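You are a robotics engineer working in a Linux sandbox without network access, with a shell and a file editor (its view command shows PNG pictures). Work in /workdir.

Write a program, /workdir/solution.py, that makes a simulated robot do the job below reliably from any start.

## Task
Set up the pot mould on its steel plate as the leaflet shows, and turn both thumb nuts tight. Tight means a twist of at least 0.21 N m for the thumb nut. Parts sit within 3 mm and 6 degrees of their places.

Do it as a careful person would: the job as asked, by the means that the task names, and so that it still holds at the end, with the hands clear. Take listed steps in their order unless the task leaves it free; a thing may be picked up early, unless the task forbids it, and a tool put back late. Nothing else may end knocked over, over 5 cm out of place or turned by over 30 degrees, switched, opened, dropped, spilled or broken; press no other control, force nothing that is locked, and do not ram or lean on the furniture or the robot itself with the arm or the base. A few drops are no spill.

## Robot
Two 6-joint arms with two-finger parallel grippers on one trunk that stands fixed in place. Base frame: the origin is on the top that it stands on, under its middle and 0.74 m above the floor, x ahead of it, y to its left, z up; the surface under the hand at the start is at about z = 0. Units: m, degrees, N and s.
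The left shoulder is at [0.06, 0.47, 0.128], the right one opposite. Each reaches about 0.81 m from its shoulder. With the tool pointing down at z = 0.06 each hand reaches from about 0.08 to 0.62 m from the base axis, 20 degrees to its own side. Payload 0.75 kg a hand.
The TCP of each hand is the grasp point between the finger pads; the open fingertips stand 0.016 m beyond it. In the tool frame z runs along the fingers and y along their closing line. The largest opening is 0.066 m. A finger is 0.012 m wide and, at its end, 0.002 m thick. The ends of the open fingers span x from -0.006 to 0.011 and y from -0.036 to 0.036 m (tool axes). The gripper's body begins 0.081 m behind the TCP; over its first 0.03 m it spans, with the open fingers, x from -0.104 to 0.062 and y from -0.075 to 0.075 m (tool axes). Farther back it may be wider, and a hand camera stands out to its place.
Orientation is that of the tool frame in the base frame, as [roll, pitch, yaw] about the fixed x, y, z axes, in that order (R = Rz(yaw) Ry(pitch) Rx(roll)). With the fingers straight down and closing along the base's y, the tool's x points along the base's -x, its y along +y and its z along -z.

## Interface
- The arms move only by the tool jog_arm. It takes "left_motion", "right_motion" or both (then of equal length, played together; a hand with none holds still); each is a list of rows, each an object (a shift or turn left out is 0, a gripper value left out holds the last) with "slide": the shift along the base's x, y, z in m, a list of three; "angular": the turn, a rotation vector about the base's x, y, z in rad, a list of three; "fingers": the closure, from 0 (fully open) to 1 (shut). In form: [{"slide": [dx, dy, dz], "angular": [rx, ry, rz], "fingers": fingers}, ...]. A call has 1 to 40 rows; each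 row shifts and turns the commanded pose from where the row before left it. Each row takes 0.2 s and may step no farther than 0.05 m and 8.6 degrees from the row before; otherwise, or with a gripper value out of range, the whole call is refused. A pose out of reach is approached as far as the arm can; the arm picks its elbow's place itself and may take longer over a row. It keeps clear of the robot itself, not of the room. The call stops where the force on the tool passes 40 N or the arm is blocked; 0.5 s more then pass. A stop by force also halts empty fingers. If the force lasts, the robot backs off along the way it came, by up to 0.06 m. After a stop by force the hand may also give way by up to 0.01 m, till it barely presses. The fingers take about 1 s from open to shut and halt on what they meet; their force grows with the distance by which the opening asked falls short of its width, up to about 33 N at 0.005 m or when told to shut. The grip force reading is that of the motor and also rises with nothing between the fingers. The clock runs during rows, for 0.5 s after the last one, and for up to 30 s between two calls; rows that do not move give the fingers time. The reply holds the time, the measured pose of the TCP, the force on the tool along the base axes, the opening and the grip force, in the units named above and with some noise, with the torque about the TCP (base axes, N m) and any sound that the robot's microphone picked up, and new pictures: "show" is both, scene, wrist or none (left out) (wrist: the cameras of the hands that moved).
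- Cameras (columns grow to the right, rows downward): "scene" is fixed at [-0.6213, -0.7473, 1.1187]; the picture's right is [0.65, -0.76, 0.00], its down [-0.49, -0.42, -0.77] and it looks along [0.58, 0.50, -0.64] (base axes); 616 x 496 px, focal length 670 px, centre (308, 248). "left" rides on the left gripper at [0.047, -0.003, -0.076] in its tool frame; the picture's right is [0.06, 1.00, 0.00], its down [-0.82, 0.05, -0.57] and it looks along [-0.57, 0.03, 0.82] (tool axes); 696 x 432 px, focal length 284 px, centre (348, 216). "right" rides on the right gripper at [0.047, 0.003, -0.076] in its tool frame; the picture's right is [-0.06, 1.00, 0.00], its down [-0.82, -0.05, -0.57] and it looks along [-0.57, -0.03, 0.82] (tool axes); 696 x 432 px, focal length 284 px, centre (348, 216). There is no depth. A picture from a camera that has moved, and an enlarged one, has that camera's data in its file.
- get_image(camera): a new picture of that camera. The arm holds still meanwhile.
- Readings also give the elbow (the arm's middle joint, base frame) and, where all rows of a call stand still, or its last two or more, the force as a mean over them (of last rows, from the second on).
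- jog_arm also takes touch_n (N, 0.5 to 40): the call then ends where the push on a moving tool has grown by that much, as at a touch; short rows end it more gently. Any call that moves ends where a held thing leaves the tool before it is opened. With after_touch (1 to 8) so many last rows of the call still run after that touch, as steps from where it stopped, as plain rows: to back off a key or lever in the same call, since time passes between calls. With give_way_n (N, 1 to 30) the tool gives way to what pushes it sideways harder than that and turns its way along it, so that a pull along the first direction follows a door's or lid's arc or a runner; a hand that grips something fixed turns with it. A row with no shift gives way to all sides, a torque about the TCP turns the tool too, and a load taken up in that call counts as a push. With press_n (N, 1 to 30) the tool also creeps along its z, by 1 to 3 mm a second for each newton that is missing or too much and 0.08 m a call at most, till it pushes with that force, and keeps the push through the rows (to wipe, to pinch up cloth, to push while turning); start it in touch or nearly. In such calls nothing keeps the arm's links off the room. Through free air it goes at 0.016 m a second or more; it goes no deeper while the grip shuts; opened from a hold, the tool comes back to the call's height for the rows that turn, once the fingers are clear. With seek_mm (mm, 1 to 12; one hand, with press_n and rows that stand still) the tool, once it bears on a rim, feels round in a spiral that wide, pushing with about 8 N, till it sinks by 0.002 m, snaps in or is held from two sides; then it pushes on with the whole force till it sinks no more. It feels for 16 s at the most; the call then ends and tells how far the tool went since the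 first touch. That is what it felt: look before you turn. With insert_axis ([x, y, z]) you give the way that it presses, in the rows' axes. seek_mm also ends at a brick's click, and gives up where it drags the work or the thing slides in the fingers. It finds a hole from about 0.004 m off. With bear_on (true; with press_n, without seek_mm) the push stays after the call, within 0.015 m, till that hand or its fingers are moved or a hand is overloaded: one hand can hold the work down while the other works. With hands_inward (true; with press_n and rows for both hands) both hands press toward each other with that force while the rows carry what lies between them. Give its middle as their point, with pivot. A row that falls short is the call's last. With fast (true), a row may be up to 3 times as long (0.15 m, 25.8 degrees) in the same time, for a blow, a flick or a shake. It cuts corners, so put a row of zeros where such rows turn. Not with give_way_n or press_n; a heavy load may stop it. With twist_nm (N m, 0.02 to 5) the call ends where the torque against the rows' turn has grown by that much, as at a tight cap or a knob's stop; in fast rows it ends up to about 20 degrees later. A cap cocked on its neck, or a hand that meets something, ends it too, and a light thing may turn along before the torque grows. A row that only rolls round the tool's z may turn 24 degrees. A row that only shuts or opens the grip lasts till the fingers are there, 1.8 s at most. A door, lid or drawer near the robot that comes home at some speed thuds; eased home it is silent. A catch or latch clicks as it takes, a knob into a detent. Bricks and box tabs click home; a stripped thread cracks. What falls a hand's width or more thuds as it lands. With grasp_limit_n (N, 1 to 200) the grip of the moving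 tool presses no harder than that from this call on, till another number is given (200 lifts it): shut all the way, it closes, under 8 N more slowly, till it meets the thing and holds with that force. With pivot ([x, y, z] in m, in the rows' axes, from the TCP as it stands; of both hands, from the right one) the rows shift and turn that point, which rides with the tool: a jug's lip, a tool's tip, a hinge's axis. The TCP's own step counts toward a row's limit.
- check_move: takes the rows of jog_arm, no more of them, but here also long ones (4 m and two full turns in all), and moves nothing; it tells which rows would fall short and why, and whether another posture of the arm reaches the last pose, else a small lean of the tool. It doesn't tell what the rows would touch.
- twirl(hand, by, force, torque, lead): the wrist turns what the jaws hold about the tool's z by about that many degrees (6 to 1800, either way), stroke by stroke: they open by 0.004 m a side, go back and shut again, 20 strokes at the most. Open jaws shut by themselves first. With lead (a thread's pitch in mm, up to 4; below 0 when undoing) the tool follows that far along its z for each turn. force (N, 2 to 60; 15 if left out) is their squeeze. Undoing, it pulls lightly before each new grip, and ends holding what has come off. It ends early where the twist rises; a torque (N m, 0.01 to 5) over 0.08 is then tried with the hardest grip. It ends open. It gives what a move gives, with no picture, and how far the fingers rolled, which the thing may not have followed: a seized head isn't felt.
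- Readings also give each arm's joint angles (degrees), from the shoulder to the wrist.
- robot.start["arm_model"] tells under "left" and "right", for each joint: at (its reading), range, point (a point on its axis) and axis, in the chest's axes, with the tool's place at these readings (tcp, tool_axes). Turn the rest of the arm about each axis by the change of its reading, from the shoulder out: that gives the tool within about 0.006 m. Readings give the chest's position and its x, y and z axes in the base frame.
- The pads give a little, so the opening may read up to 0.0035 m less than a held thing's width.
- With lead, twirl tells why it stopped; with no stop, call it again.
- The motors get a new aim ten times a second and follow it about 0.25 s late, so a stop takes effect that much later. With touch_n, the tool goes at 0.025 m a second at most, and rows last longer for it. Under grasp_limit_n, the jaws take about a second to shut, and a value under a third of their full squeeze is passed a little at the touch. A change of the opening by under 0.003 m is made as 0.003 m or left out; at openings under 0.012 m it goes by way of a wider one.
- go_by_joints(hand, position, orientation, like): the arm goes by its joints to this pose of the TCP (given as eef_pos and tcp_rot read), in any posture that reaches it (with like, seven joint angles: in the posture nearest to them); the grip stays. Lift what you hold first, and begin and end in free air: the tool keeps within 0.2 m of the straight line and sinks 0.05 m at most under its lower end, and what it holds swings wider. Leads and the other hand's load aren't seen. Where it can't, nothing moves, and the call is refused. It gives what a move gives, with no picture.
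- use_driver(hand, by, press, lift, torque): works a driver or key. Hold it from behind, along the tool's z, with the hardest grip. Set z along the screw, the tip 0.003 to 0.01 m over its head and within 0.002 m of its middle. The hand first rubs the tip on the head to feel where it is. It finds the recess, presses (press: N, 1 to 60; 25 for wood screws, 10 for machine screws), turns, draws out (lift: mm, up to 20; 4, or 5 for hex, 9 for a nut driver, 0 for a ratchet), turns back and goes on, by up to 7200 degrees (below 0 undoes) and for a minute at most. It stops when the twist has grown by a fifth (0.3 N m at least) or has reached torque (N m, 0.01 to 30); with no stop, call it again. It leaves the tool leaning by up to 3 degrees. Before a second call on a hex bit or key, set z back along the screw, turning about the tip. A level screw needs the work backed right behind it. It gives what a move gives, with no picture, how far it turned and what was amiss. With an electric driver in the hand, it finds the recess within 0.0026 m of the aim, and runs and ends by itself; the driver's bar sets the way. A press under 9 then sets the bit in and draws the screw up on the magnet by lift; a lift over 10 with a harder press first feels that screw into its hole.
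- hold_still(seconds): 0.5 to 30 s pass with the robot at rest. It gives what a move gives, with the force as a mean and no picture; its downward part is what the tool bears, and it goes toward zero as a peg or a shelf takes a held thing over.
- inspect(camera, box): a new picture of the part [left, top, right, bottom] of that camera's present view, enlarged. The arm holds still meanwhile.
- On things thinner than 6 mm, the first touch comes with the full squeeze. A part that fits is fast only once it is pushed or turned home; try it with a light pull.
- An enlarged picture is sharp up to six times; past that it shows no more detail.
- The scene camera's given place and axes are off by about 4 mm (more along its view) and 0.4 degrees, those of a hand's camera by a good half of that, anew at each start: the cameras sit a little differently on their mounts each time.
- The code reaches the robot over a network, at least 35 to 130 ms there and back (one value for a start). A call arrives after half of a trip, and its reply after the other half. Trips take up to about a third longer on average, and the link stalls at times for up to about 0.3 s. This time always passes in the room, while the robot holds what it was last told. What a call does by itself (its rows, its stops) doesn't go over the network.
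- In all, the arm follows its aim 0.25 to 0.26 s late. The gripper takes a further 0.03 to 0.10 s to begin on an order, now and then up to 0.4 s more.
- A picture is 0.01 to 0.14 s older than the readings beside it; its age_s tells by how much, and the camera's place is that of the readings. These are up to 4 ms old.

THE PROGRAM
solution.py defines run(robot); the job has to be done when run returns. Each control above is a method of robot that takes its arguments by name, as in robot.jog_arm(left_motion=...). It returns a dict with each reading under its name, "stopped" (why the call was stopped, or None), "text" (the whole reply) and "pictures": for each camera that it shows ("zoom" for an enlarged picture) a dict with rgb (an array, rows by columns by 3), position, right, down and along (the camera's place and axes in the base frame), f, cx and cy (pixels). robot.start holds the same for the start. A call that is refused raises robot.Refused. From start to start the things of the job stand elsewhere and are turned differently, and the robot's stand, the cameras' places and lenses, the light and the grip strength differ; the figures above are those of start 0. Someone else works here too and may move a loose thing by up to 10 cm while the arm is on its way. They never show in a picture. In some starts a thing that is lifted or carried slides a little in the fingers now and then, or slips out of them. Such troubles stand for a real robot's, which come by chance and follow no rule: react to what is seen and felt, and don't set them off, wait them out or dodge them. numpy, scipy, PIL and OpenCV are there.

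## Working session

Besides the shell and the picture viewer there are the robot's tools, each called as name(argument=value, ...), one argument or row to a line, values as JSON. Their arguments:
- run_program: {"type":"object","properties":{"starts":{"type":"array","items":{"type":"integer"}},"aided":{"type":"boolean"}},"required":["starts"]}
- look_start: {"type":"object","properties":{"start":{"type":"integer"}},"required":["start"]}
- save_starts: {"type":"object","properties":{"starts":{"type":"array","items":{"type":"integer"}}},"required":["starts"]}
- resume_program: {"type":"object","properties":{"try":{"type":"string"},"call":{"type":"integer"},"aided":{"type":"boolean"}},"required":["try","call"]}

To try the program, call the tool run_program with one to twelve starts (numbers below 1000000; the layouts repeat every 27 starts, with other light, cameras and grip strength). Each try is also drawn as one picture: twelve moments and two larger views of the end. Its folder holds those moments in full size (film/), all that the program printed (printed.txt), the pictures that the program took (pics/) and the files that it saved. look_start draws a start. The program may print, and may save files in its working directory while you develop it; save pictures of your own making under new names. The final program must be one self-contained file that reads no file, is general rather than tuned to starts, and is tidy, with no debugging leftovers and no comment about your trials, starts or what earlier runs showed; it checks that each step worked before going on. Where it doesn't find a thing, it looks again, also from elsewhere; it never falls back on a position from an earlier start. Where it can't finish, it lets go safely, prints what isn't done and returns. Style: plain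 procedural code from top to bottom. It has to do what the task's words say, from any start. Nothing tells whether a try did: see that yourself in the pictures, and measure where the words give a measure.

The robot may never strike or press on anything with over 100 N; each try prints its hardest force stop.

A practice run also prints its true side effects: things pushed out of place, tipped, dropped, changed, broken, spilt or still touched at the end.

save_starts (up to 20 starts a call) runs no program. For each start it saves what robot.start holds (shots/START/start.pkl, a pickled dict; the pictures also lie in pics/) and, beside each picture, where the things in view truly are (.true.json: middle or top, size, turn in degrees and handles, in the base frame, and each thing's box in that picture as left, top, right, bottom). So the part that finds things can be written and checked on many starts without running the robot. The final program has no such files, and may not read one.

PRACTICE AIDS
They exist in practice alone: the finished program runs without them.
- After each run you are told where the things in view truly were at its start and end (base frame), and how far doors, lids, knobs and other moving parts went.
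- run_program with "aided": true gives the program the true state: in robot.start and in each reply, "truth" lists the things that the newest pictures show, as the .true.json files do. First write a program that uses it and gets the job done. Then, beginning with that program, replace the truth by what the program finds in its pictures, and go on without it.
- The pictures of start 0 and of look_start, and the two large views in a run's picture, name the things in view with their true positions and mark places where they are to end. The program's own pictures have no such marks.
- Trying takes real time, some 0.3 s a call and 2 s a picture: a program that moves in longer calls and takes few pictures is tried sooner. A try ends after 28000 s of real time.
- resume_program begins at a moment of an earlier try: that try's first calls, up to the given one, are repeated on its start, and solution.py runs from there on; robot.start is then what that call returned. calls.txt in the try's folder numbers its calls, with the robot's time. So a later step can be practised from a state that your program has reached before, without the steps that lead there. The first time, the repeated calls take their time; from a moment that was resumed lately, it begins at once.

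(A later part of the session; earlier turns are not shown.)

run_program(
  starts=[210,211,212,213,214,215,216,217],
)

```text
start 210: the program ran to its end; ended at 1871 s after 841 calls; force stops 0; side effects: none; picture: runs/069_start210/film.png
truly, at the start (base frame, m): mould plate middle [0.338, -0.05, 0.051], turned -90.0 degrees; mould core middle [0.172, -0.207, 0.023], turned 125.0 degrees; long wall middle [0.175, 0.266, 0.031], turned -18.0 degrees; end wall middle [0.285, 0.287, 0.031], turned -87.0 degrees; long wall middle [0.352, 0.439, 0.031], turned -101.0 degrees; end wall middle [0.321, 0.155, 0.031], turned -97.0 degrees; collar middle [0.482, -0.336, 0.006], turned 8.0 degrees; clamp bar middle [0.17, 0.019, 0.007], turned -82.0 degrees; drain pin middle [0.262, 0.154, 0.03], turned -72.0 degrees; drain pin middle [0.406, 0.132, 0.03], turned 134.0 degrees; thumb nut middle [0.454, 0.2, 0.009], turned 93.0 degrees; thumb nut middle [0.465, -0.156, 0.009], turned -64.0 degrees; pin holder middle [0.418, 0.305, 0.011], turned -90.0 degrees; leaflet middle [0.602, 0.242, 0.133], turned -90.0 degrees
truly, at the end (base frame, m): mould plate middle [0.337, -0.049, 0.051], turned -90.0 degrees; mould core middle [0.337, -0.049, 0.033], turned 90.0 degrees; long wall middle [0.386, -0.048, 0.041], turned 90.0 degrees; end wall middle [0.337, 0.017, 0.041], turned -180.0 degrees; long wall middle [0.289, -0.049, 0.041], turned -90.0 degrees; end wall middle [0.337, -0.114, 0.041], turned -180.0 degrees; collar middle [0.338, -0.049, 0.046], turned 90.0 degrees; clamp bar middle [0.337, -0.048, 0.079], turned -90.0 degrees; drain pin middle [0.337, -0.075, 0.074], turned -65.0 degrees; drain pin middle [0.338, -0.022, 0.074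], turned 113.0 degrees; thumb nut middle [0.337, 0.059, 0.095], turned 65.0 degrees; thumb nut middle [0.338, -0.157, 0.095], turned -89.0 degrees; pin holder middle [0.418, 0.305, 0.011], turned -90.0 degrees; leaflet middle [0.602, 0.242, 0.133], turned -90.0 degrees
The mould is set up and both nuts are tight.

start 211: the program ran to its end; ended at 1695 s after 802 calls; force stops 0; side effects: none; picture: runs/069_start211/film.png
truly, at the start (base frame, m): mould plate middle [0.28, -0.019, 0.051], turned -87.0 degrees; mould core middle [0.058, -0.196, 0.023], turned 59.0 degrees; long wall middle [0.309, 0.297, 0.031], turned 91.0 degrees; end wall middle [0.243, 0.298, 0.031], turned -103.0 degrees; long wall middle [0.078, 0.305, 0.031], turned -19.0 degrees; end wall middle [0.201, 0.187, 0.031], turned -97.0 degrees; collar middle [0.408, -0.274, 0.006], turned -96.0 degrees; clamp bar middle [0.118, 0.0, 0.007], turned -71.0 degrees; drain pin middle [0.066, 0.225, 0.03], turned 98.0 degrees; drain pin middle [0.415, 0.339, 0.03], turned 154.0 degrees; thumb nut middle [0.346, 0.158, 0.009], turned -24.0 degrees; thumb nut middle [0.464, -0.087, 0.009], turned 49.0 degrees; pin holder middle [0.368, 0.355, 0.011], turned -90.0 degrees; leaflet middle [0.544, 0.3, 0.133], turned -90.0 degrees
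truly, at the end (base frame, m): mould plate middle [0.28, -0.019, 0.051], turned -87.0 degrees; mould core middle [0.28, -0.018, 0.033], turned 93.0 degrees; long wall middle [0.328, -0.016, 0.041], turned 93.0 degrees; end wall middle [0.276, 0.047, 0.041], turned -177.0 degrees; long wall middle [0.231, -0.021, 0.041], turned -87.0 degrees; end wall middle [0.282, -0.085, 0.041], turned -177.0 degrees; collar middle [0.28, -0.019, 0.046], turned -87.0 degrees; clamp bar middle [0.279, -0.018, 0.079], turned -87.0 degrees; drain pin middle [0.281, -0.044, 0.074], turned -153.0 degrees; drain pin middle [0.278, 0.008, 0.074], turned 108.0 degrees; thumb nut middle [0.274, 0.089, 0.095], turned -67.0 degrees; thumb nut middle [0.285, -0.126, 0.095], turned 25.0 degrees; pin holder middle [0.368, 0.355, 0.011], turned -90.0 degrees; leaflet middle [0.544, 0.3, 0.133], turned -90.0 degrees
The mould is set up and both nuts are tight.

start 212: the program ran to its end; ended at 1874 s after 844 calls; force stops 0; side effects: none; picture: runs/069_start212/film.png
truly, at the start (base frame, m): mould plate middle [0.306, -0.01, 0.051], turned -112.0 degrees; mould core middle [0.027, -0.143, 0.023], turned -72.0 degrees; long wall middle [0.272, 0.477, 0.031], turned -155.0 degrees; end wall middle [0.289, 0.372, 0.031], turned -99.0 degrees; long wall middle [0.231, 0.304, 0.031], turned 99.0 degrees; end wall middle [0.406, 0.221, 0.031], turned -96.0 degrees; collar middle [0.324, -0.361, 0.006], turned -120.0 degrees; clamp bar middle [0.136, 0.092, 0.007], turned 98.0 degrees; drain pin middle [0.055, 0.263, 0.03], turned -97.0 degrees; drain pin middle [0.417, 0.355, 0.03], turned -71.0 degrees; thumb nut middle [0.316, 0.266, 0.009], turned -62.0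 degrees; thumb nut middle [0.307, 0.188, 0.009], turned -174.0 degrees; leaflet middle [0.544, 0.3, 0.133], turned -90.0 degrees; pin holder middle [0.368, 0.355, 0.011], turned -90.0 degrees
truly, at the end (base frame, m): mould plate middle [0.306, -0.01, 0.051], turned -112.0 degrees; mould core middle [0.306, -0.01, 0.033], turned -112.0 degrees; long wall middle [0.261, 0.008, 0.041], turned -112.0 degrees; end wall middle [0.33, 0.051, 0.041], turned 158.0 degrees; long wall middle [0.35, -0.028, 0.041], turned 68.0 degrees; end wall middle [0.281, -0.071, 0.041], turned 158.0 degrees; collar middle [0.305, -0.011, 0.046], turned -112.0 degrees; clamp bar middle [0.306, -0.011, 0.079], turned 68.0 degrees; drain pin middle [0.297, -0.034, 0.074], turned 19.0 degrees; drain pin middle [0.316, 0.014, 0.074], turned -102.0 degrees; thumb nut middle [0.346, 0.09, 0.095], turned -90.0 degrees; thumb nut middle [0.265, -0.11, 0.095], turned 133.0 degrees; pin holder middle [0.368, 0.355, 0.011], turned -90.0 degrees; leaflet middle [0.544, 0.3, 0.133], turned -90.0 degrees
The mould is set up and both nuts are tight.

start 213: the program ran to its end; ended at 1639 s after 801 calls; force stops 0; side effects: none; picture: runs/069_start213/film.png
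truly, at the start (base frame, m): mould plate middle [0.388, -0.025, 0.051], turned -90.0 degrees; mould core middle [0.217, -0.23, 0.023], turned -133.0 degrees; long wall middle [0.114, 0.331, 0.031], turned -156.0 degrees; end wall middle [0.416, 0.262, 0.031], turned -95.0 degrees; long wall middle [0.249, 0.279, 0.031], turned -74.0 degrees; end wall middle [0.469, 0.209, 0.031], turned -99.0 degrees; collar middle [0.528, -0.305, 0.006], turned -125.0 degrees; clamp bar middle [0.259, 0.032, 0.007], turned 82.0 degrees; drain pin middle [0.34, 0.246, 0.03], turned -107.0 degrees; drain pin middle [0.508, 0.059, 0.03], turned -7.0 degrees; thumb nut middle [0.417, 0.464, 0.009], turned -156.0 degrees; thumb nut middle [0.513, -0.074, 0.009], turned -130.0 degrees; pin holder middle [0.468, 0.355, 0.011], turned -90.0 degrees; leaflet middle [0.651, 0.274, 0.133], turned -90.0 degrees
truly, at the end (base frame, m): mould plate middle [0.388, -0.025, 0.051], turned -91.0 degrees; mould core middle [0.389, -0.024, 0.033], turned -91.0 degrees; long wall middle [0.436, -0.025, 0.041], turned 90.0 degrees; end wall middle [0.388, -0.091, 0.041], turned 179.0 degrees; long wall middle [0.34, -0.025, 0.041], turned -90.0 degrees; end wall middle [0.389, 0.041, 0.041], turned 179.0 degrees; collar middle [0.389, -0.025, 0.046], turned -90.0 degrees; clamp bar middle [0.389, -0.024, 0.079], turned 89.0 degrees; drain pin middle [0.389, 0.002, 0.074], turned -110.0 degrees; drain pin middle [0.389, -0.05, 0.074], turned -14.0 degrees; thumb nut middle [0.389, 0.083, 0.095], turned 110.0 degrees; thumb nut middle [0.387, -0.133, 0.095], turned -163.0 degrees; pin holder middle [0.468, 0.355, 0.011], turned -90.0 degrees; leaflet middle [0.651, 0.274, 0.133], turned -90.0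 degrees
The mould is set up and both nuts are tight.

start 214: the program ran to its end; ended at 1658 s after 787 calls; force stops 0; side effects: none; picture: runs/069_start214/film.png
truly, at the start (base frame, m): mould plate middle [0.288, 0.0, 0.051], turned -90.0 degrees; mould core middle [0.165, -0.259, 0.023], turned -120.0 degrees; long wall middle [0.006, 0.223, 0.031], turned 33.0 degrees; end wall middle [0.309, 0.25, 0.031], turned -84.0 degrees; long wall middle [0.398, 0.205, 0.031], turned 94.0 degrees; end wall middle [0.255, 0.212, 0.031], turned -102.0 degrees; collar middle [0.365, -0.318, 0.006], turned 89.0 degrees; clamp bar middle [0.153, -0.03, 0.007], turned 85.0 degrees; drain pin middle [0.315, 0.425, 0.03], turned 152.0 degrees; drain pin middle [0.191, 0.258, 0.03], turned -92.0 degrees; thumb nut middle [0.162, 0.183, 0.009], turned -166.0 degrees; thumb nut middle [0.427, 0.013, 0.009], turned 48.0 degrees; pin holder middle [0.368, 0.355, 0.011], turned -90.0 degrees; leaflet middle [0.544, 0.3, 0.133], turned -90.0 degrees
truly, at the end (base frame, m): mould plate middle [0.288, 0.0, 0.051], turned -90.0 degrees; mould core middle [0.288, 0.0, 0.033], turned -90.0 degrees; long wall middle [0.24, 0.001, 0.041], turned -90.0 degrees; end wall middle [0.288, 0.066, 0.041], turned 0.0 degrees; long wall middle [0.336, 0.0, 0.041], turned 90.0 degrees; end wall middle [0.288, -0.065, 0.041], turned 0.0 degrees; collar middle [0.288, 0.0, 0.046], turned 90.0 degrees; clamp bar middle [0.289, 0.0, 0.079], turned 90.0 degrees; drain pin middle [0.289, 0.026, 0.074], turned 90.0 degrees; drain pin middle [0.289, -0.026, 0.074], turned 146.0 degrees; thumb nut middle [0.288, 0.108, 0.095], turned -162.0 degrees; thumb nut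 middle [0.288, -0.108, 0.095], turned 21.0 degrees; pin holder middle [0.368, 0.355, 0.011], turned -90.0 degrees; leaflet middle [0.544, 0.3, 0.133], turned -90.0 degrees
The mould is set up and both nuts are tight.

start 215: the program ran to its end; ended at 2066 s after 948 calls; force stops 0; side effects: none; picture: runs/069_start215/film.png
truly, at the start (base frame, m): mould plate middle [0.324, -0.057, 0.051], turned -90.0 degrees; mould core middle [0.175, -0.301, 0.023], turned 39.0 degrees; long wall middle [0.079, 0.185, 0.031], turned 89.0 degrees; end wall middle [0.446, 0.178, 0.031], turned -107.0 degrees; long wall middle [0.26, 0.169, 0.031], turned -101.0 degrees; end wall middle [0.372, 0.177, 0.031], turned -113.0 degrees; collar middle [0.446, -0.333, 0.006], turned 100.0 degrees; clamp bar middle [0.172, 0.004, 0.007], turned -85.0 degrees; drain pin middle [0.477, -0.026, 0.03], turned -76.0 degrees; drain pin middle [0.162, 0.314, 0.03], turned 51.0 degrees; thumb nut middle [0.524, -0.006, 0.009], turned -83.0 degrees; thumb nut middle [0.269, 0.309, 0.009], turned -3.0 degrees; pin holder middle [0.418, 0.305, 0.011], turned -90.0 degrees; leaflet middle [0.585, 0.314, 0.133], turned -90.0 degrees
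truly, at the end (base frame, m): mould plate middle [0.324, -0.057, 0.051], turned -91.0 degrees; mould core middle [0.324, -0.056, 0.033], turned 90.0 degrees; long wall middle [0.372, -0.057, 0.041], turned 89.0 degrees; end wall middle [0.323, -0.122, 0.041], turned 179.0 degrees; long wall middle [0.276, -0.056, 0.041], turned -91.0 degrees; end wall middle [0.324, 0.009, 0.041], turned 179.0 degrees; collar middle [0.324, -0.057, 0.046], turned 89.0 degrees; clamp bar middle [0.324, -0.056, 0.079], turned -91.0 degrees; drain pin middle [0.324, -0.03, 0.074], turned -55.0 degrees; drain pin middle [0.324, -0.082, 0.074], turned 153.0 degrees; thumb nut middle [0.323, -0.165, 0.095], turned -115.0 degrees; thumb nut middle [0.325, 0.051, 0.095], turned -71.0 degrees; pin holder middle [0.418, 0.305, 0.011], turned -90.0 degrees; leaflet middle [0.585, 0.314, 0.133], turned -90.0 degrees
Setback: the collar has slipped out of the fingers
The mould is set up and both nuts are tight.

start 216: the program ran to its end; ended at 1980 s after 949 calls; force stops 0; side effects: none; picture: runs/069_start216/film.png
truly, at the start (base frame, m): mould plate middle [0.348, -0.043, 0.051], turned -93.0 degrees; mould core middle [0.191, -0.24, 0.023], turned -156.0 degrees; long wall middle [0.361, 0.443, 0.031], turned -18.0 degrees; end wall middle [0.329, 0.305, 0.031], turned -76.0 degrees; long wall middle [0.287, 0.311, 0.031], turned -90.0 degrees; end wall middle [0.445, 0.168, 0.031], turned -113.0 degrees; collar middle [0.541, -0.324, 0.006], turned -112.0 degrees; clamp bar middle [0.239, 0.263, 0.007], turned 86.0 degrees; drain pin middle [0.231, 0.054, 0.03], turned 130.0 degrees; drain pin middle [0.026, 0.189, 0.03], turned 117.0 degrees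; thumb nut middle [0.381, 0.22, 0.009], turned -89.0 degrees; thumb nut middle [0.514, -0.044, 0.009], turned -148.0 degrees; pin holder middle [0.418, 0.305, 0.011], turned -90.0 degrees; leaflet middle [0.597, 0.268, 0.133], turned -91.0 degrees
truly, at the end (base frame, m): mould plate middle [0.348, -0.043, 0.051], turned -93.0 degrees; mould core middle [0.347, -0.043, 0.033], turned -93.0 degrees; long wall middle [0.3, -0.04, 0.041], turned -93.0 degrees; end wall middle [0.344, -0.108, 0.041], turned 177.0 degrees; long wall middle [0.396, -0.045, 0.041], turned 87.0 degrees; end wall middle [0.351, 0.023, 0.041], turned 177.0 degrees; collar middle [0.348, -0.042, 0.046], turned -93.0 degrees; clamp bar middle [0.347, -0.043, 0.079], turned 87.0 degrees; drain pin middle [0.348, -0.017, 0.074], turned 126.0 degrees; drain pin middle [0.346, -0.069, 0.074], turned -140.0 degrees; thumb nut middle [0.354, 0.065, 0.095], turned -133.0 degrees; thumb nut middle [0.342, -0.151, 0.095], turned -161.0 degrees; pin holder middle [0.418, 0.305, 0.011], turned -90.0 degrees; leaflet middle [0.597, 0.268, 0.133], turned -91.0 degrees
The mould is set up and both nuts are tight.

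start 217: the program ran to its end; ended at 1871 s after 935 calls; force stops 0; side effects: none; picture: runs/069_start217/film.png
truly, at the start (base frame, m): mould plate middle [0.39, -0.051, 0.051], turned 94.0 degrees; mould core middle [0.098, -0.195, 0.023], turned 113.0 degrees; long wall middle [0.232, 0.206, 0.031], turned 95.0 degrees; end wall middle [0.338, 0.337, 0.031], turned -120.0 degrees; long wall middle [0.216, 0.018, 0.031], turned -95.0 degrees; end wall middle [0.29, 0.199, 0.031], turned -99.0 degrees; collar middle [0.401, -0.305, 0.006], turned -3.0 degrees; clamp bar middle [0.162, 0.054, 0.007], turned 95.0 degrees; drain pin middle [0.448, 0.183, 0.03], turned 77.0 degrees; drain pin middle [0.177, 0.292, 0.03], turned 164.0 degrees; thumb nut middle [0.316, 0.426, 0.009], turned 34.0 degrees; thumb nut middle [0.243, -0.193, 0.009], turned 52.0 degrees; pin holder middle [0.418, 0.305, 0.011], turned -90.0 degrees; leaflet middle [0.594, 0.25, 0.133], turned -90.0 degrees
truly, at the end (base frame, m): mould plate middle [0.39, -0.051, 0.051], turned 94.0 degrees; mould core middle [0.39, -0.051, 0.033], turned 94.0 degrees; long wall middle [0.438, -0.047, 0.041], turned 93.0 degrees; end wall middle [0.385, 0.016, 0.041], turned -176.0 degrees; long wall middle [0.342, -0.053, 0.041], turned -86.0 degrees; end wall middle [0.394, -0.116, 0.041], turned -176.0 degrees; collar middle [0.39, -0.051, 0.046], turned -86.0 degrees; clamp bar middle [0.39, -0.051, 0.079], turned 93.0 degrees; drain pin middle [0.388, -0.025, 0.074], turned 67.0 degrees; drain pin middle [0.392, -0.078, 0.074], turned -87.0 degrees; thumb nut middle [0.383, 0.057, 0.095], turned -36.0 degrees; thumb nut middle [0.397, -0.158, 0.095], turned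 24.0 degrees; pin holder middle [0.418, 0.305, 0.011], turned -90.0 degrees; leaflet middle [0.594, 0.25, 0.133], turned -90.0 degrees
The mould is set up and both nuts are tight.
```

run_program(
  starts=[218,219,220,221,222,223,224,225],
)

```text
start 218: the program ran to its end; ended at 2018 s after 938 calls; force stops 0; side effects: none; picture: runs/070_start218/film.png
truly, at the start (base frame, m): mould plate middle [0.301, -0.048, 0.051], turned -12.0 degrees; mould core middle [0.016, -0.145, 0.023], turned -101.0 degrees; long wall middle [0.128, 0.236, 0.031], turned -86.0 degrees; end wall middle [0.25, 0.327, 0.031], turned -113.0 degrees; long wall middle [0.188, 0.285, 0.031], turned -94.0 degrees; end wall middle [0.307, 0.17, 0.031], turned -65.0 degrees; collar middle [0.342, -0.278, 0.006], turned 0.0 degrees; clamp bar middle [0.094, 0.001, 0.007], turned -91.0 degrees; drain pin middle [0.282, 0.449, 0.03], turned 83.0 degrees; drain pin middle [0.076, 0.258, 0.03], turned -101.0 degrees; thumb nut middle [0.152, 0.103, 0.009], turned -162.0 degrees; thumb nut middle [-0.048, 0.211, 0.009], turned 172.0 degrees; leaflet middle [0.467, 0.371, 0.133], turned -94.0 degrees; pin holder middle [0.318, 0.355, 0.011], turned -90.0 degrees
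truly, at the end (base frame, m): mould plate middle [0.298, -0.052, 0.051], turned -13.0 degrees; mould core middle [0.299, -0.052, 0.033], turned 167.0 degrees; long wall middle [0.309, -0.005, 0.041], turned 167.0 degrees; end wall middle [0.362, -0.067, 0.041], turned -103.0 degrees; long wall middle [0.288, -0.099, 0.041], turned -13.0 degrees; end wall middle [0.235, -0.037, 0.041], turned -103.0 degrees; collar middle [0.299, -0.052, 0.046], turned -13.0 degrees; clamp bar middle [0.299, -0.053, 0.079], turned -13.0 degrees; drain pin middle [0.274, -0.046, 0.074], turned 9.0 degrees; drain pin middle [0.324, -0.058, 0.074], turned 46.0 degrees; thumb nut middle [0.403, -0.077, 0.095], turned 129.0 degrees; thumb nut middle [0.193, -0.027, 0.095], turned 170.0 degrees; leaflet middle [0.467, 0.371, 0.133], turned -94.0 degrees; pin holder middle [0.318, 0.355, 0.011], turned -90.0 degrees
The mould is set up and both nuts are tight.

start 219: the program ran to its end; ended at 1702 s after 812 calls; force stops 0; side effects: none; picture: runs/070_start219/film.png
truly, at the start (base frame, m): mould plate middle [0.275, 0.006, 0.051], turned -86.0 degrees; mould core middle [0.074, -0.18, 0.023], turned 0.0 degrees; long wall middle [0.408, 0.211, 0.031], turned 85.0 degrees; end wall middle [0.167, 0.278, 0.031], turned -111.0 degrees; long wall middle [0.108, 0.214, 0.031], turned -99.0 degrees; end wall middle [0.306, 0.223, 0.031], turned -102.0 degrees; collar middle [0.321, -0.247, 0.006], turned -179.0 degrees; clamp bar middle [0.131, -0.006, 0.007], turned -79.0 degrees; drain pin middle [0.226, 0.279, 0.03], turned -133.0 degrees; drain pin middle [0.189, 0.193, 0.03], turned 173.0 degrees; thumb nut middle [0.441, -0.027, 0.009], turned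 12.0 degrees; thumb nut middle [0.356, 0.262, 0.009], turned 75.0 degrees; pin holder middle [0.368, 0.355, 0.011], turned -90.0 degrees; leaflet middle [0.547, 0.297, 0.133], turned -89.0 degrees
truly, at the end (base frame, m): mould plate middle [0.275, 0.006, 0.051], turned -86.0 degrees; mould core middle [0.275, 0.006, 0.033], turned -86.0 degrees; long wall middle [0.323, 0.009, 0.041], turned 94.0 degrees; end wall middle [0.278, -0.06, 0.041], turned -176.0 degrees; long wall middle [0.227, 0.003, 0.041], turned -86.0 degrees; end wall middle [0.27, 0.072, 0.041], turned -177.0 degrees; collar middle [0.275, 0.006, 0.046], turned -86.0 degrees; clamp bar middle [0.275, 0.005, 0.079], turned -86.0 degrees; drain pin middle [0.273, 0.032, 0.074], turned -155.0 degrees; drain pin middle [0.277, -0.02, 0.074], turned 169.0 degrees; thumb nut middle [0.282, -0.102, 0.095], turned -76.0 degrees; thumb nut middle [0.268, 0.114, 0.095], turned 13.0 degrees; pin holder middle [0.368, 0.355, 0.011], turned -90.0 degrees; leaflet middle [0.547, 0.297, 0.133], turned -89.0 degrees
The mould is set up and both nuts are tight.

start 220: the program ran to its end; ended at 1797 s after 871 calls; force stops 0; side effects: none; picture: runs/070_start220/film.png
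truly, at the start (base frame, m): mould plate middle [0.288, 0.0, 0.051], turned -90.0 degrees; mould core middle [0.102, -0.18, 0.023], turned -29.0 degrees; long wall middle [0.104, 0.218, 0.031], turned -8.0 degrees; end wall middle [0.202, 0.352, 0.031], turned -89.0 degrees; long wall middle [0.317, 0.332, 0.031], turned 90.0 degrees; end wall middle [0.282, 0.229, 0.031], turned -90.0 degrees; collar middle [0.332, -0.293, 0.006], turned -20.0 degrees; clamp bar middle [0.127, 0.044, 0.007], turned 90.0 degrees; drain pin middle [0.521, 0.051, 0.03], turned -83.0 degrees; drain pin middle [0.366, 0.254, 0.03], turned 51.0 degrees; thumb nut middle [0.443, 0.052, 0.009], turned 76.0 degrees; thumb nut middle [0.395, 0.181, 0.009], turned -176.0 degrees; leaflet middle [0.547, 0.303, 0.133], turned -89.0 degrees; pin holder middle [0.368, 0.355, 0.011], turned -90.0 degrees
truly, at the end (base frame, m): mould plate middle [0.288, 0.0, 0.051], turned -90.0 degrees; mould core middle [0.288, 0.0, 0.033], turned -90.0 degrees; long wall middle [0.24, 0.0, 0.041], turned -90.0 degrees; end wall middle [0.287, -0.066, 0.041], turned -180.0 degrees; long wall middle [0.336, 0.0, 0.041], turned 90.0 degrees; end wall middle [0.288, 0.066, 0.041], turned 0.0 degrees; collar middle [0.288, 0.0, 0.046], turned -90.0 degrees; clamp bar middle [0.288, 0.001, 0.079], turned 90.0 degrees; drain pin middle [0.288, -0.025, 0.074], turned -51.0 degrees; drain pin middle [0.288, 0.026, 0.074], turned 15.0 degrees; thumb nut middle [0.288, -0.108, 0.095], turned 66.0 degrees; thumb nut middle [0.288, 0.108, 0.095], turned 157.0 degrees; pin holder middle [0.368, 0.355, 0.011], turned -90.0 degrees; leaflet middle [0.547, 0.303, 0.133], turned -89.0 degrees
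Setback: the long wall has slipped out of the fingers
The mould is set up and both nuts are tight.

start 221: the program ran to its end; ended at 1921 s after 895 calls; force stops 0; side effects: none; picture: runs/070_start221/film.png
truly, at the start (base frame, m): mould plate middle [0.366, -0.086, 0.051], turned -79.0 degrees; mould core middle [0.175, -0.252, 0.023], turned 80.0 degrees; long wall middle [0.069, 0.177, 0.031], turned -100.0 degrees; end wall middle [0.235, 0.285, 0.031], turned -107.0 degrees; long wall middle [0.162, 0.214, 0.031], turned -78.0 degrees; end wall middle [0.348, 0.136, 0.031], turned -69.0 degrees; collar middle [0.459, -0.399, 0.006], turned 106.0 degrees; clamp bar middle [0.158, -0.041, 0.007], turned -112.0 degrees; drain pin middle [0.403, 0.422, 0.03], turned -44.0 degrees; drain pin middle [0.386, 0.364, 0.03], turned 97.0 degrees; thumb nut middle [0.437, 0.158, 0.009], turned -103.0 degrees; thumb nut middle [0.227, 0.142, 0.009], turned -102.0 degrees; pin holder middle [0.418, 0.305, 0.011], turned -90.0 degrees; leaflet middle [0.594, 0.25, 0.133], turned -90.0 degrees
truly, at the end (base frame, m): mould plate middle [0.366, -0.085, 0.051], turned -79.0 degrees; mould core middle [0.367, -0.086, 0.033], turned 101.0 degrees; long wall middle [0.319, -0.094, 0.041], turned -79.0 degrees; end wall middle [0.353, -0.021, 0.041], turned -170.0 degrees; long wall middle [0.413, -0.076, 0.041], turned 101.0 degrees; end wall middle [0.378, -0.15, 0.041], turned -169.0 degrees; collar middle [0.366, -0.085, 0.046], turned -79.0 degrees; clamp bar middle [0.366, -0.086, 0.079], turned -79.0 degrees; drain pin middle [0.362, -0.061, 0.074], turned -87.0 degrees; drain pin middle [0.371, -0.111, 0.074], turned 52.0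 degrees; thumb nut middle [0.346, 0.021, 0.095], turned -149.0 degrees; thumb nut middle [0.387, -0.191, 0.095], turned -150.0 degrees; pin holder middle [0.418, 0.305, 0.011], turned -90.0 degrees; leaflet middle [0.594, 0.25, 0.133], turned -90.0 degrees
The mould is set up and both nuts are tight.

start 222: the program ran to its end; ended at 1823 s after 839 calls; force stops 0; side effects: none; picture: runs/070_start222/film.png
truly, at the start (base frame, m): mould plate middle [0.327, -0.029, 0.051], turned -92.0 degrees; mould core middle [0.522, -0.107, 0.023], turned 130.0 degrees; long wall middle [0.129, 0.272, 0.031], turned -6.0 degrees; end wall middle [0.318, 0.278, 0.031], turned -81.0 degrees; long wall middle [0.143, 0.158, 0.031], turned -125.0 degrees; end wall middle [0.311, 0.165, 0.031], turned -97.0 degrees; collar middle [0.41, -0.305, 0.006], turned 133.0 degrees; clamp bar middle [0.201, -0.061, 0.007], turned -95.0 degrees; drain pin middle [0.417, 0.205, 0.03], turned 148.0 degrees; drain pin middle [0.353, 0.171, 0.03], turned 81.0 degrees; thumb nut middle [0.265, 0.386, 0.009], turned 5.0 degrees; thumb nut middle [0.419, 0.154, 0.009], turned 64.0 degrees; pin holder middle [0.418, 0.305, 0.011], turned -90.0 degrees; leaflet middle [0.591, 0.244, 0.133], turned -91.0 degrees
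truly, at the end (base frame, m): mould plate middle [0.327, -0.029, 0.051], turned -92.0 degrees; mould core middle [0.328, -0.029, 0.033], turned 88.0 degrees; long wall middle [0.375, -0.031, 0.041], turned 88.0 degrees; end wall middle [0.33, 0.037, 0.041], turned -2.0 degrees; long wall middle [0.279, -0.027, 0.041], turned -92.0 degrees; end wall middle [0.324, -0.095, 0.041], turned 178.0 degrees; collar middle [0.327, -0.029, 0.046], turned 88.0 degrees; clamp bar middle [0.328, -0.029, 0.079], turned -92.0 degrees; drain pin middle [0.329, -0.003, 0.074], turned 128.0 degrees; drain pin middle [0.327, -0.055, 0.074], turned 79.0 degrees; thumb nut middle [0.323, -0.137, 0.095], turned 19.0 degrees; thumb nut middle [0.331, 0.079, 0.095], turned 19.0 degrees; pin holder middle [0.418, 0.305, 0.011], turned -90.0 degrees; leaflet middle [0.591, 0.244, 0.133], turned -91.0 degrees
The mould is set up and both nuts are tight.

start 223: the program ran to its end; ended at 2122 s after 1018 calls; force stops 0; side effects: none; picture: runs/070_start223/film.png
truly, at the start (base frame, m): mould plate middle [0.326, -0.064, 0.051], turned -83.0 degrees; mould core middle [0.21, -0.37, 0.023], turned 111.0 degrees; long wall middle [0.133, 0.242, 0.031], turned -76.0 degrees; end wall middle [0.324, 0.332, 0.031], turned -92.0 degrees; long wall middle [0.269, 0.238, 0.031], turned 73.0 degrees; end wall middle [0.337, 0.195, 0.031], turned -79.0 degrees; collar middle [0.48, -0.358, 0.006], turned -121.0 degrees; clamp bar middle [0.151, -0.1, 0.007], turned 86.0 degrees; drain pin middle [0.365, 0.395, 0.03], turned 125.0 degrees; drain pin middle [0.396, 0.124, 0.03], turned -21.0 degrees; thumb nut middle [0.466, -0.052, 0.009], turned 98.0 degrees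; thumb nut middle [0.262, 0.124, 0.009], turned -79.0 degrees; pin holder middle [0.418, 0.305, 0.011], turned -90.0 degrees; leaflet middle [0.597, 0.236, 0.133], turned -90.0 degrees
truly, at the end (base frame, m): mould plate middle [0.326, -0.064, 0.051], turned -83.0 degrees; mould core middle [0.327, -0.064, 0.033], turned 96.0 degrees; long wall middle [0.374, -0.058, 0.041], turned 97.0 degrees; end wall middle [0.319, 0.002, 0.041], turned -173.0 degrees; long wall middle [0.279, -0.069, 0.041], turned -83.0 degrees; end wall middle [0.334, -0.129, 0.041], turned -174.0 degrees; collar middle [0.327, -0.063, 0.046], turned 97.0 degrees; clamp bar middle [0.327, -0.065, 0.079], turned 97.0 degrees; drain pin middle [0.33, -0.09, 0.074], turned 89.0 degrees; drain pin middle [0.324, -0.039, 0.074], turned -30.0 degrees; thumb nut middle [0.339, -0.171, 0.095], turned 72.0 degrees; thumb nut middle [0.314, 0.043, 0.095], turned -105.0 degrees; pin holder middle [0.418, 0.305, 0.011], turned -90.0 degrees; leaflet middle [0.597, 0.236, 0.133], turned -90.0 degrees
The mould is set up and both nuts are tight.

start 224: the program ran to its end; ended at 1774 s after 843 calls; force stops 0; side effects: none; picture: runs/070_start224/film.png
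truly, at the start (base frame, m): mould plate middle [0.331, -0.088, 0.051], turned -83.0 degrees; mould core middle [0.154, -0.255, 0.023], turned -47.0 degrees; long wall middle [0.149, 0.228, 0.031], turned 53.0 degrees; end wall middle [0.367, 0.167, 0.031], turned -73.0 degrees; long wall middle [0.269, 0.226, 0.031], turned 84.0 degrees; end wall middle [0.325, 0.131, 0.031], turned -90.0 degrees; collar middle [0.419, -0.357, 0.006], turned -3.0 degrees; clamp bar middle [0.146, -0.02, 0.007], turned -101.0 degrees; drain pin middle [0.357, 0.413, 0.03], turned -37.0 degrees; drain pin middle [0.467, 0.174, 0.03], turned 168.0 degrees; thumb nut middle [0.43, 0.113, 0.009], turned 158.0 degrees; thumb nut middle [0.491, -0.114, 0.009], turned 98.0 degrees; pin holder middle [0.418, 0.305, 0.011], turned -90.0 degrees; leaflet middle [0.594, 0.25, 0.133], turned -90.0 degrees
truly, at the end (base frame, m): mould plate middle [0.331, -0.088, 0.051], turned -83.0 degrees; mould core middle [0.331, -0.088, 0.033], turned -83.0 degrees; long wall middle [0.283, -0.093, 0.041], turned -83.0 degrees; end wall middle [0.322, -0.022, 0.041], turned -173.0 degrees; long wall middle [0.379, -0.082, 0.041], turned 97.0 degrees; end wall middle [0.338, -0.153, 0.041], turned -173.0 degrees; collar middle [0.331, -0.088, 0.046], turned 97.0 degrees; clamp bar middle [0.331, -0.089, 0.079], turned -83.0 degrees; drain pin middle [0.334, -0.114, 0.074], turned 170.0 degrees; drain pin middle [0.329, -0.063, 0.074], turned 134.0 degrees; thumb nut middle [0.318, 0.019, 0.095], turned 117.0 degrees; thumb nut middle [0.343, -0.195, 0.095], turned 45.0 degrees; pin holder middle [0.418, 0.305, 0.011], turned -90.0 degrees; leaflet middle [0.594, 0.25, 0.133], turned -90.0 degrees
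The mould is set up and both nuts are tight.

start 225: the program ran to its end; ended at 1707 s after 790 calls; force stops 0; side effects: none; picture: runs/070_start225/film.png
truly, at the start (base frame, m): mould plate middle [0.297, 0.0, 0.051], turned -90.0 degrees; mould core middle [0.02, -0.18, 0.023], turned 13.0 degrees; long wall middle [-0.005, 0.171, 0.031], turned 149.0 degrees; end wall middle [0.315, 0.28, 0.031], turned -78.0 degrees; long wall middle [0.214, 0.261, 0.031], turned -69.0 degrees; end wall middle [0.272, 0.224, 0.031], turned -92.0 degrees; collar middle [0.359, -0.27, 0.006], turned 16.0 degrees; clamp bar middle [0.157, 0.048, 0.007], turned 89.0 degrees; drain pin middle [0.365, 0.18, 0.03], turned -49.0 degrees; drain pin middle [0.135, 0.249, 0.03], turned -136.0 degrees; thumb nut middle [0.247, 0.437, 0.009], turned 42.0 degrees; thumb nut middle [0.452, -0.121, 0.009], turned -42.0 degrees; leaflet middle [0.51, 0.311, 0.133], turned -92.0 degrees; pin holder middle [0.368, 0.355, 0.011], turned -90.0 degrees
truly, at the end (base frame, m): mould plate middle [0.297, 0.0, 0.051], turned -90.0 degrees; mould core middle [0.297, 0.0, 0.033], turned -90.0 degrees; long wall middle [0.345, 0.0, 0.041], turned 90.0 degrees; end wall middle [0.297, 0.066, 0.041], turned 0.0 degrees; long wall middle [0.249, 0.0, 0.041], turned -90.0 degrees; end wall middle [0.297, -0.066, 0.041], turned 0.0 degrees; collar middle [0.298, 0.0, 0.046], turned 90.0 degrees; clamp bar middle [0.298, 0.001, 0.079], turned 90.0 degrees; drain pin middle [0.298, 0.027, 0.074], turned -74.0 degrees; drain pin middle [0.298, -0.025, 0.074], turned 101.0 degrees; thumb nut middle [0.298, 0.108, 0.095], turned -24.0 degrees; thumb nut middle [0.297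, -0.108, 0.095], turned -68.0 degrees; leaflet middle [0.51, 0.311, 0.133], turned -92.0 degrees; pin holder middle [0.368, 0.355, 0.011], turned -90.0 degrees
The mould is set up and both nuts are tight.
```

run_program(
  starts=[226,227,228,229,230,231],
)

```text
start 226: the program ran to its end; ended at 1898 s after 904 calls; force stops 0; side effects: none; picture: runs/071_start226/film.png
truly, at the start (base frame, m): mould plate middle [0.343, -0.048, 0.051], turned -78.0 degrees; mould core middle [0.125, -0.183, 0.023], turned -1.0 degrees; long wall middle [0.217, 0.275, 0.031], turned -92.0 degrees; end wall middle [0.297, 0.309, 0.031], turned -96.0 degrees; long wall middle [0.124, 0.139, 0.031], turned -4.0 degrees; end wall middle [0.447, 0.16, 0.031], turned -88.0 degrees; collar middle [0.414, -0.339, 0.006], turned 104.0 degrees; clamp bar middle [0.208, -0.05, 0.007], turned -90.0 degrees; drain pin middle [0.355, 0.441, 0.03], turned 163.0 degrees; drain pin middle [0.115, 0.259, 0.03], turned 125.0 degrees; thumb nut middle [0.321, 0.192, 0.009], turned 69.0 degrees; thumb nut middle [0.515, 0.005, 0.009], turned 82.0 degrees; pin holder middle [0.418, 0.305, 0.011], turned -90.0 degrees; leaflet middle [0.594, 0.25, 0.133], turned -90.0 degrees
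truly, at the end (base frame, m): mould plate middle [0.343, -0.048, 0.051], turned -78.0 degrees; mould core middle [0.343, -0.047, 0.033], turned -78.0 degrees; long wall middle [0.39, -0.038, 0.041], turned 102.0 degrees; end wall middle [0.329, 0.017, 0.041], turned -168.0 degrees; long wall middle [0.296, -0.058, 0.041], turned -78.0 degrees; end wall middle [0.356, -0.113, 0.041], turned -168.0 degrees; collar middle [0.343, -0.047, 0.046], turned -78.0 degrees; clamp bar middle [0.343, -0.047, 0.079], turned -78.0 degrees; drain pin middle [0.338, -0.022, 0.074], turned 101.0 degrees; drain pin middle [0.348, -0.073, 0.074], turned 52.0 degrees; thumb nut middle [0.321, 0.058, 0.095], turned 32.0 degrees; thumb nut middle [0.365, -0.154, 0.095], turned 32.0 degrees; pin holder middle [0.418, 0.305, 0.011], turned -90.0 degrees; leaflet middle [0.594, 0.25, 0.133], turned -90.0 degrees
Setback: the collar has slipped out of the fingers
The mould is set up and both nuts are tight.

start 227: the program ran to its end; ended at 1672 s after 803 calls; force stops 0; side effects: none; picture: runs/071_start227/film.png
truly, at the start (base frame, m): mould plate middle [0.277, 0.006, 0.051], turned -92.0 degrees; mould core middle [0.021, -0.242, 0.023], turned 112.0 degrees; long wall middle [0.049, 0.252, 0.031], turned 159.0 degrees; end wall middle [0.267, 0.332, 0.031], turned -105.0 degrees; long wall middle [0.193, 0.291, 0.031], turned -87.0 degrees; end wall middle [0.395, 0.103, 0.031], turned -87.0 degrees; collar middle [0.437, -0.304, 0.006], turned -173.0 degrees; clamp bar middle [0.146, -0.018, 0.007], turned -97.0 degrees; drain pin middle [0.264, 0.2, 0.03], turned 138.0 degrees; drain pin middle [0.443, -0.039, 0.03], turned 81.0 degrees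; thumb nut middle [0.373, 0.206, 0.009], turned -10.0 degrees; thumb nut middle [0.494, -0.067, 0.009], turned -25.0 degrees; leaflet middle [0.541, 0.234, 0.133], turned -90.0 degrees; pin holder middle [0.368, 0.355, 0.011], turned -90.0 degrees
truly, at the end (base frame, m): mould plate middle [0.277, 0.007, 0.051], turned -92.0 degrees; mould core middle [0.277, 0.006, 0.033], turned 88.0 degrees; long wall middle [0.324, 0.005, 0.041], turned 88.0 degrees; end wall middle [0.279, 0.073, 0.041], turned 178.0 degrees; long wall middle [0.229, 0.009, 0.041], turned -92.0 degrees; end wall middle [0.274, -0.059, 0.041], turned -2.0 degrees; collar middle [0.277, 0.007, 0.046], turned -92.0 degrees; clamp bar middle [0.276, 0.006, 0.079], turned -92.0 degrees; drain pin middle [0.278, 0.033, 0.074], turned 121.0 degrees; drain pin middle [0.275, -0.02, 0.074], turned 100.0 degrees; thumb nut middle [0.281, 0.114, 0.095], turned -76.0 degrees; thumb nut middle [0.273, -0.101, 0.095], turned -26.0 degrees; pin holder middle [0.368, 0.355, 0.011], turned -90.0 degrees; leaflet middle [0.541, 0.234, 0.133], turned -90.0 degrees
The mould is set up and both nuts are tight.

start 228: the program ran to its end; ended at 2172 s after 1105 calls; force stops 0; side effects: none; picture: runs/071_start228/film.png
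truly, at the start (base frame, m): mould plate middle [0.396, -0.082, 0.051], turned 1.0 degrees; mould core middle [0.029, -0.233, 0.023], turned -18.0 degrees; long wall middle [0.06, 0.348, 0.031], turned -172.0 degrees; end wall middle [0.236, 0.323, 0.031], turned -97.0 degrees; long wall middle [0.196, 0.229, 0.031], turned 90.0 degrees; end wall middle [0.33, 0.061, 0.031], turned -102.0 degrees; collar middle [0.424, -0.324, 0.006], turned 18.0 degrees; clamp bar middle [0.105, -0.018, 0.007], turned -87.0 degrees; drain pin middle [-0.045, 0.238, 0.03], turned 15.0 degrees; drain pin middle [0.252, 0.062, 0.03], turned -134.0 degrees; thumb nut middle [0.143, 0.146, 0.009], turned -85.0 degrees; thumb nut middle [0.189, -0.192, 0.009], turned -118.0 degrees; leaflet middle [0.476, 0.309, 0.133], turned -91.0 degrees; pin holder middle [0.318, 0.305, 0.011], turned -90.0 degrees
truly, at the end (base frame, m): mould plate middle [0.396, -0.082, 0.051], turned 1.0 degrees; mould core middle [0.396, -0.082, 0.033], turned 2.0 degrees; long wall middle [0.395, -0.034, 0.041], turned -179.0 degrees; end wall middle [0.462, -0.08, 0.041], turned 91.0 degrees; long wall middle [0.397, -0.13, 0.041], turned 1.0 degrees; end wall middle [0.33, -0.083, 0.041], turned -89.0 degrees; collar middle [0.395, -0.082, 0.046], turned 1.0 degrees; clamp bar middle [0.396, -0.081, 0.079], turned -178.0 degrees; drain pin middle [0.37, -0.082, 0.074], turned -13.0 degrees; drain pin middle [0.422, -0.081, 0.074], turned -159.0 degrees; thumb nut middle [0.504, -0.079, 0.095], turned -165.0 degrees; thumb nut middle [0.288, -0.084, 0.095], turned -158.0 degrees; leaflet middle [0.476, 0.309, 0.133], turned -91.0 degrees; pin holder middle [0.318, 0.305, 0.011], turned -90.0 degrees
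The mould is set up and both nuts are tight.

start 229: the program ran to its end; ended at 1788 s after 847 calls; force stops 0; side effects: none; picture: runs/071_start229/film.png
truly, at the start (base frame, m): mould plate middle [0.329, -0.051, 0.051], turned -92.0 degrees; mould core middle [0.012, -0.244, 0.023], turned -85.0 degrees; long wall middle [0.123, 0.24, 0.031], turned -45.0 degrees; end wall middle [0.303, 0.297, 0.031], turned -106.0 degrees; long wall middle [0.208, 0.227, 0.031], turned -91.0 degrees; end wall middle [0.269, 0.151, 0.031], turned -85.0 degrees; collar middle [0.321, -0.33, 0.006], turned 111.0 degrees; clamp bar middle [0.177, -0.053, 0.007], turned -99.0 degrees; drain pin middle [0.274, 0.391, 0.03], turned -106.0 degrees; drain pin middle [0.414, 0.181, 0.03], turned -48.0 degrees; thumb nut middle [0.38, 0.122, 0.009], turned 98.0 degrees; thumb nut middle [0.489, -0.068, 0.009], turned -110.0 degrees; pin holder middle [0.368, 0.305, 0.011], turned -90.0 degrees; leaflet middle [0.546, 0.307, 0.133], turned -90.0 degrees
truly, at the end (base frame, m): mould plate middle [0.329, -0.051, 0.051], turned -91.0 degrees; mould core middle [0.329, -0.05, 0.033], turned -92.0 degrees; long wall middle [0.377, -0.052, 0.041], turned 89.0 degrees; end wall middle [0.327, -0.117, 0.041], turned 179.0 degrees; long wall middle [0.281, -0.05, 0.041], turned -92.0 degrees; end wall middle [0.331, 0.016, 0.041], turned -1.0 degrees; collar middle [0.329, -0.051, 0.046], turned 88.0 degrees; clamp bar middle [0.329, -0.051, 0.079], turned -92.0 degrees; drain pin middle [0.328, -0.077, 0.074], turned -131.0 degrees; drain pin middle [0.33, -0.025, 0.074], turned -68.0 degrees; thumb nut middle [0.331, 0.057, 0.095], turned 49.0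 degrees; thumb nut middle [0.326, -0.159, 0.095], turned -128.0 degrees; pin holder middle [0.368, 0.305, 0.011], turned -90.0 degrees; leaflet middle [0.546, 0.307, 0.133], turned -90.0 degrees
The mould is set up and both nuts are tight.

start 230: the program ran to its end; ended at 1999 s after 946 calls; force stops 0; side effects: none; picture: runs/071_start230/film.png
truly, at the start (base frame, m): mould plate middle [0.411, -0.045, 0.051], turned -85.0 degrees; mould core middle [0.14, -0.093, 0.023], turned 131.0 degrees; long wall middle [0.084, 0.102, 0.031], turned 12.0 degrees; end wall middle [0.324, 0.24, 0.031], turned -124.0 degrees; long wall middle [0.229, 0.325, 0.031], turned -4.0 degrees; end wall middle [0.398, 0.162, 0.031], turned -124.0 degrees; collar middle [0.582, -0.302, 0.006], turned 98.0 degrees; clamp bar middle [0.283, -0.003, 0.007], turned -87.0 degrees; drain pin middle [0.127, 0.242, 0.03], turned 48.0 degrees; drain pin middle [0.228, 0.378, 0.03], turned -178.0 degrees; thumb nut middle [0.21, 0.43, 0.009], turned -130.0 degrees; thumb nut middle [0.404, 0.385, 0.009], turned 77.0 degrees; pin holder middle [0.468, 0.355, 0.011], turned -90.0 degrees; leaflet middle [0.64, 0.335, 0.133], turned -91.0 degrees
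truly, at the end (base frame, m): mould plate middle [0.411, -0.045, 0.051], turned -85.0 degrees; mould core middle [0.412, -0.045, 0.033], turned 95.0 degrees; long wall middle [0.363, -0.049, 0.041], turned -85.0 degrees; end wall middle [0.417, -0.111, 0.041], turned -175.0 degrees; long wall middle [0.459, -0.04, 0.041], turned 95.0 degrees; end wall middle [0.405, 0.021, 0.041], turned -175.0 degrees; collar middle [0.411, -0.045, 0.046], turned 95.0 degrees; clamp bar middle [0.412, -0.045, 0.079], turned -85.0 degrees; drain pin middle [0.414, -0.071, 0.074], turned -48.0 degrees; drain pin middle [0.41, -0.019, 0.074], turned -131.0 degrees; thumb nut middle [0.421, -0.152, 0.095], turned 116.0 degrees; thumb nut middle [0.402, 0.063, 0.095], turned 27.0 degrees; pin holder middle [0.468, 0.355, 0.011], turned -90.0 degrees; leaflet middle [0.64, 0.335, 0.133], turned -91.0 degrees
The mould is set up and both nuts are tight.

start 231: the program ran to its end; ended at 1783 s after 866 calls; force stops 0; side effects: none; picture: runs/071_start231/film.png
truly, at the start (base frame, m): mould plate middle [0.355, -0.059, 0.051], turned -75.0 degrees; mould core middle [0.105, -0.152, 0.023], turned -122.0 degrees; long wall middle [0.216, 0.22, 0.031], turned -90.0 degrees; end wall middle [0.334, 0.278, 0.031], turned -114.0 degrees; long wall middle [0.125, 0.194, 0.031], turned -109.0 degrees; end wall middle [0.362, 0.161, 0.031], turned -107.0 degrees; collar middle [0.445, -0.363, 0.006], turned -16.0 degrees; clamp bar middle [0.213, -0.1, 0.007], turned -89.0 degrees; drain pin middle [0.281, 0.254, 0.03], turned -69.0 degrees; drain pin middle [0.262, 0.37, 0.03], turned 150.0 degrees; thumb nut middle [0.276, 0.171, 0.009], turned -140.0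 degrees; thumb nut middle [0.328, 0.425, 0.009], turned 113.0 degrees; pin holder middle [0.418, 0.305, 0.011], turned -90.0 degrees; leaflet middle [0.597, 0.209, 0.133], turned -91.0 degrees
truly, at the end (base frame, m): mould plate middle [0.355, -0.059, 0.051], turned -75.0 degrees; mould core middle [0.356, -0.058, 0.033], turned -75.0 degrees; long wall middle [0.309, -0.071, 0.041], turned -75.0 degrees; end wall middle [0.338, 0.005, 0.041], turned -165.0 degrees; long wall middle [0.402, -0.046, 0.041], turned 105.0 degrees; end wall middle [0.373, -0.122, 0.041], turned -165.0 degrees; collar middle [0.356, -0.058, 0.046], turned -75.0 degrees; clamp bar middle [0.355, -0.058, 0.079], turned -75.0 degrees; drain pin middle [0.349, -0.033, 0.074], turned -80.0 degrees; drain pin middle [0.362, -0.083, 0.074], turned 159.0 degrees; thumb nut middle [0.384, -0.163, 0.095], turned 127.0 degrees; thumb nut middle [0.327, 0.045, 0.095], turned 35.0 degrees; pin holder middle [0.418, 0.305, 0.011], turned -90.0 degrees; leaflet middle [0.597, 0.209, 0.133], turned -91.0 degrees
The mould is set up and both nuts are tight.
```

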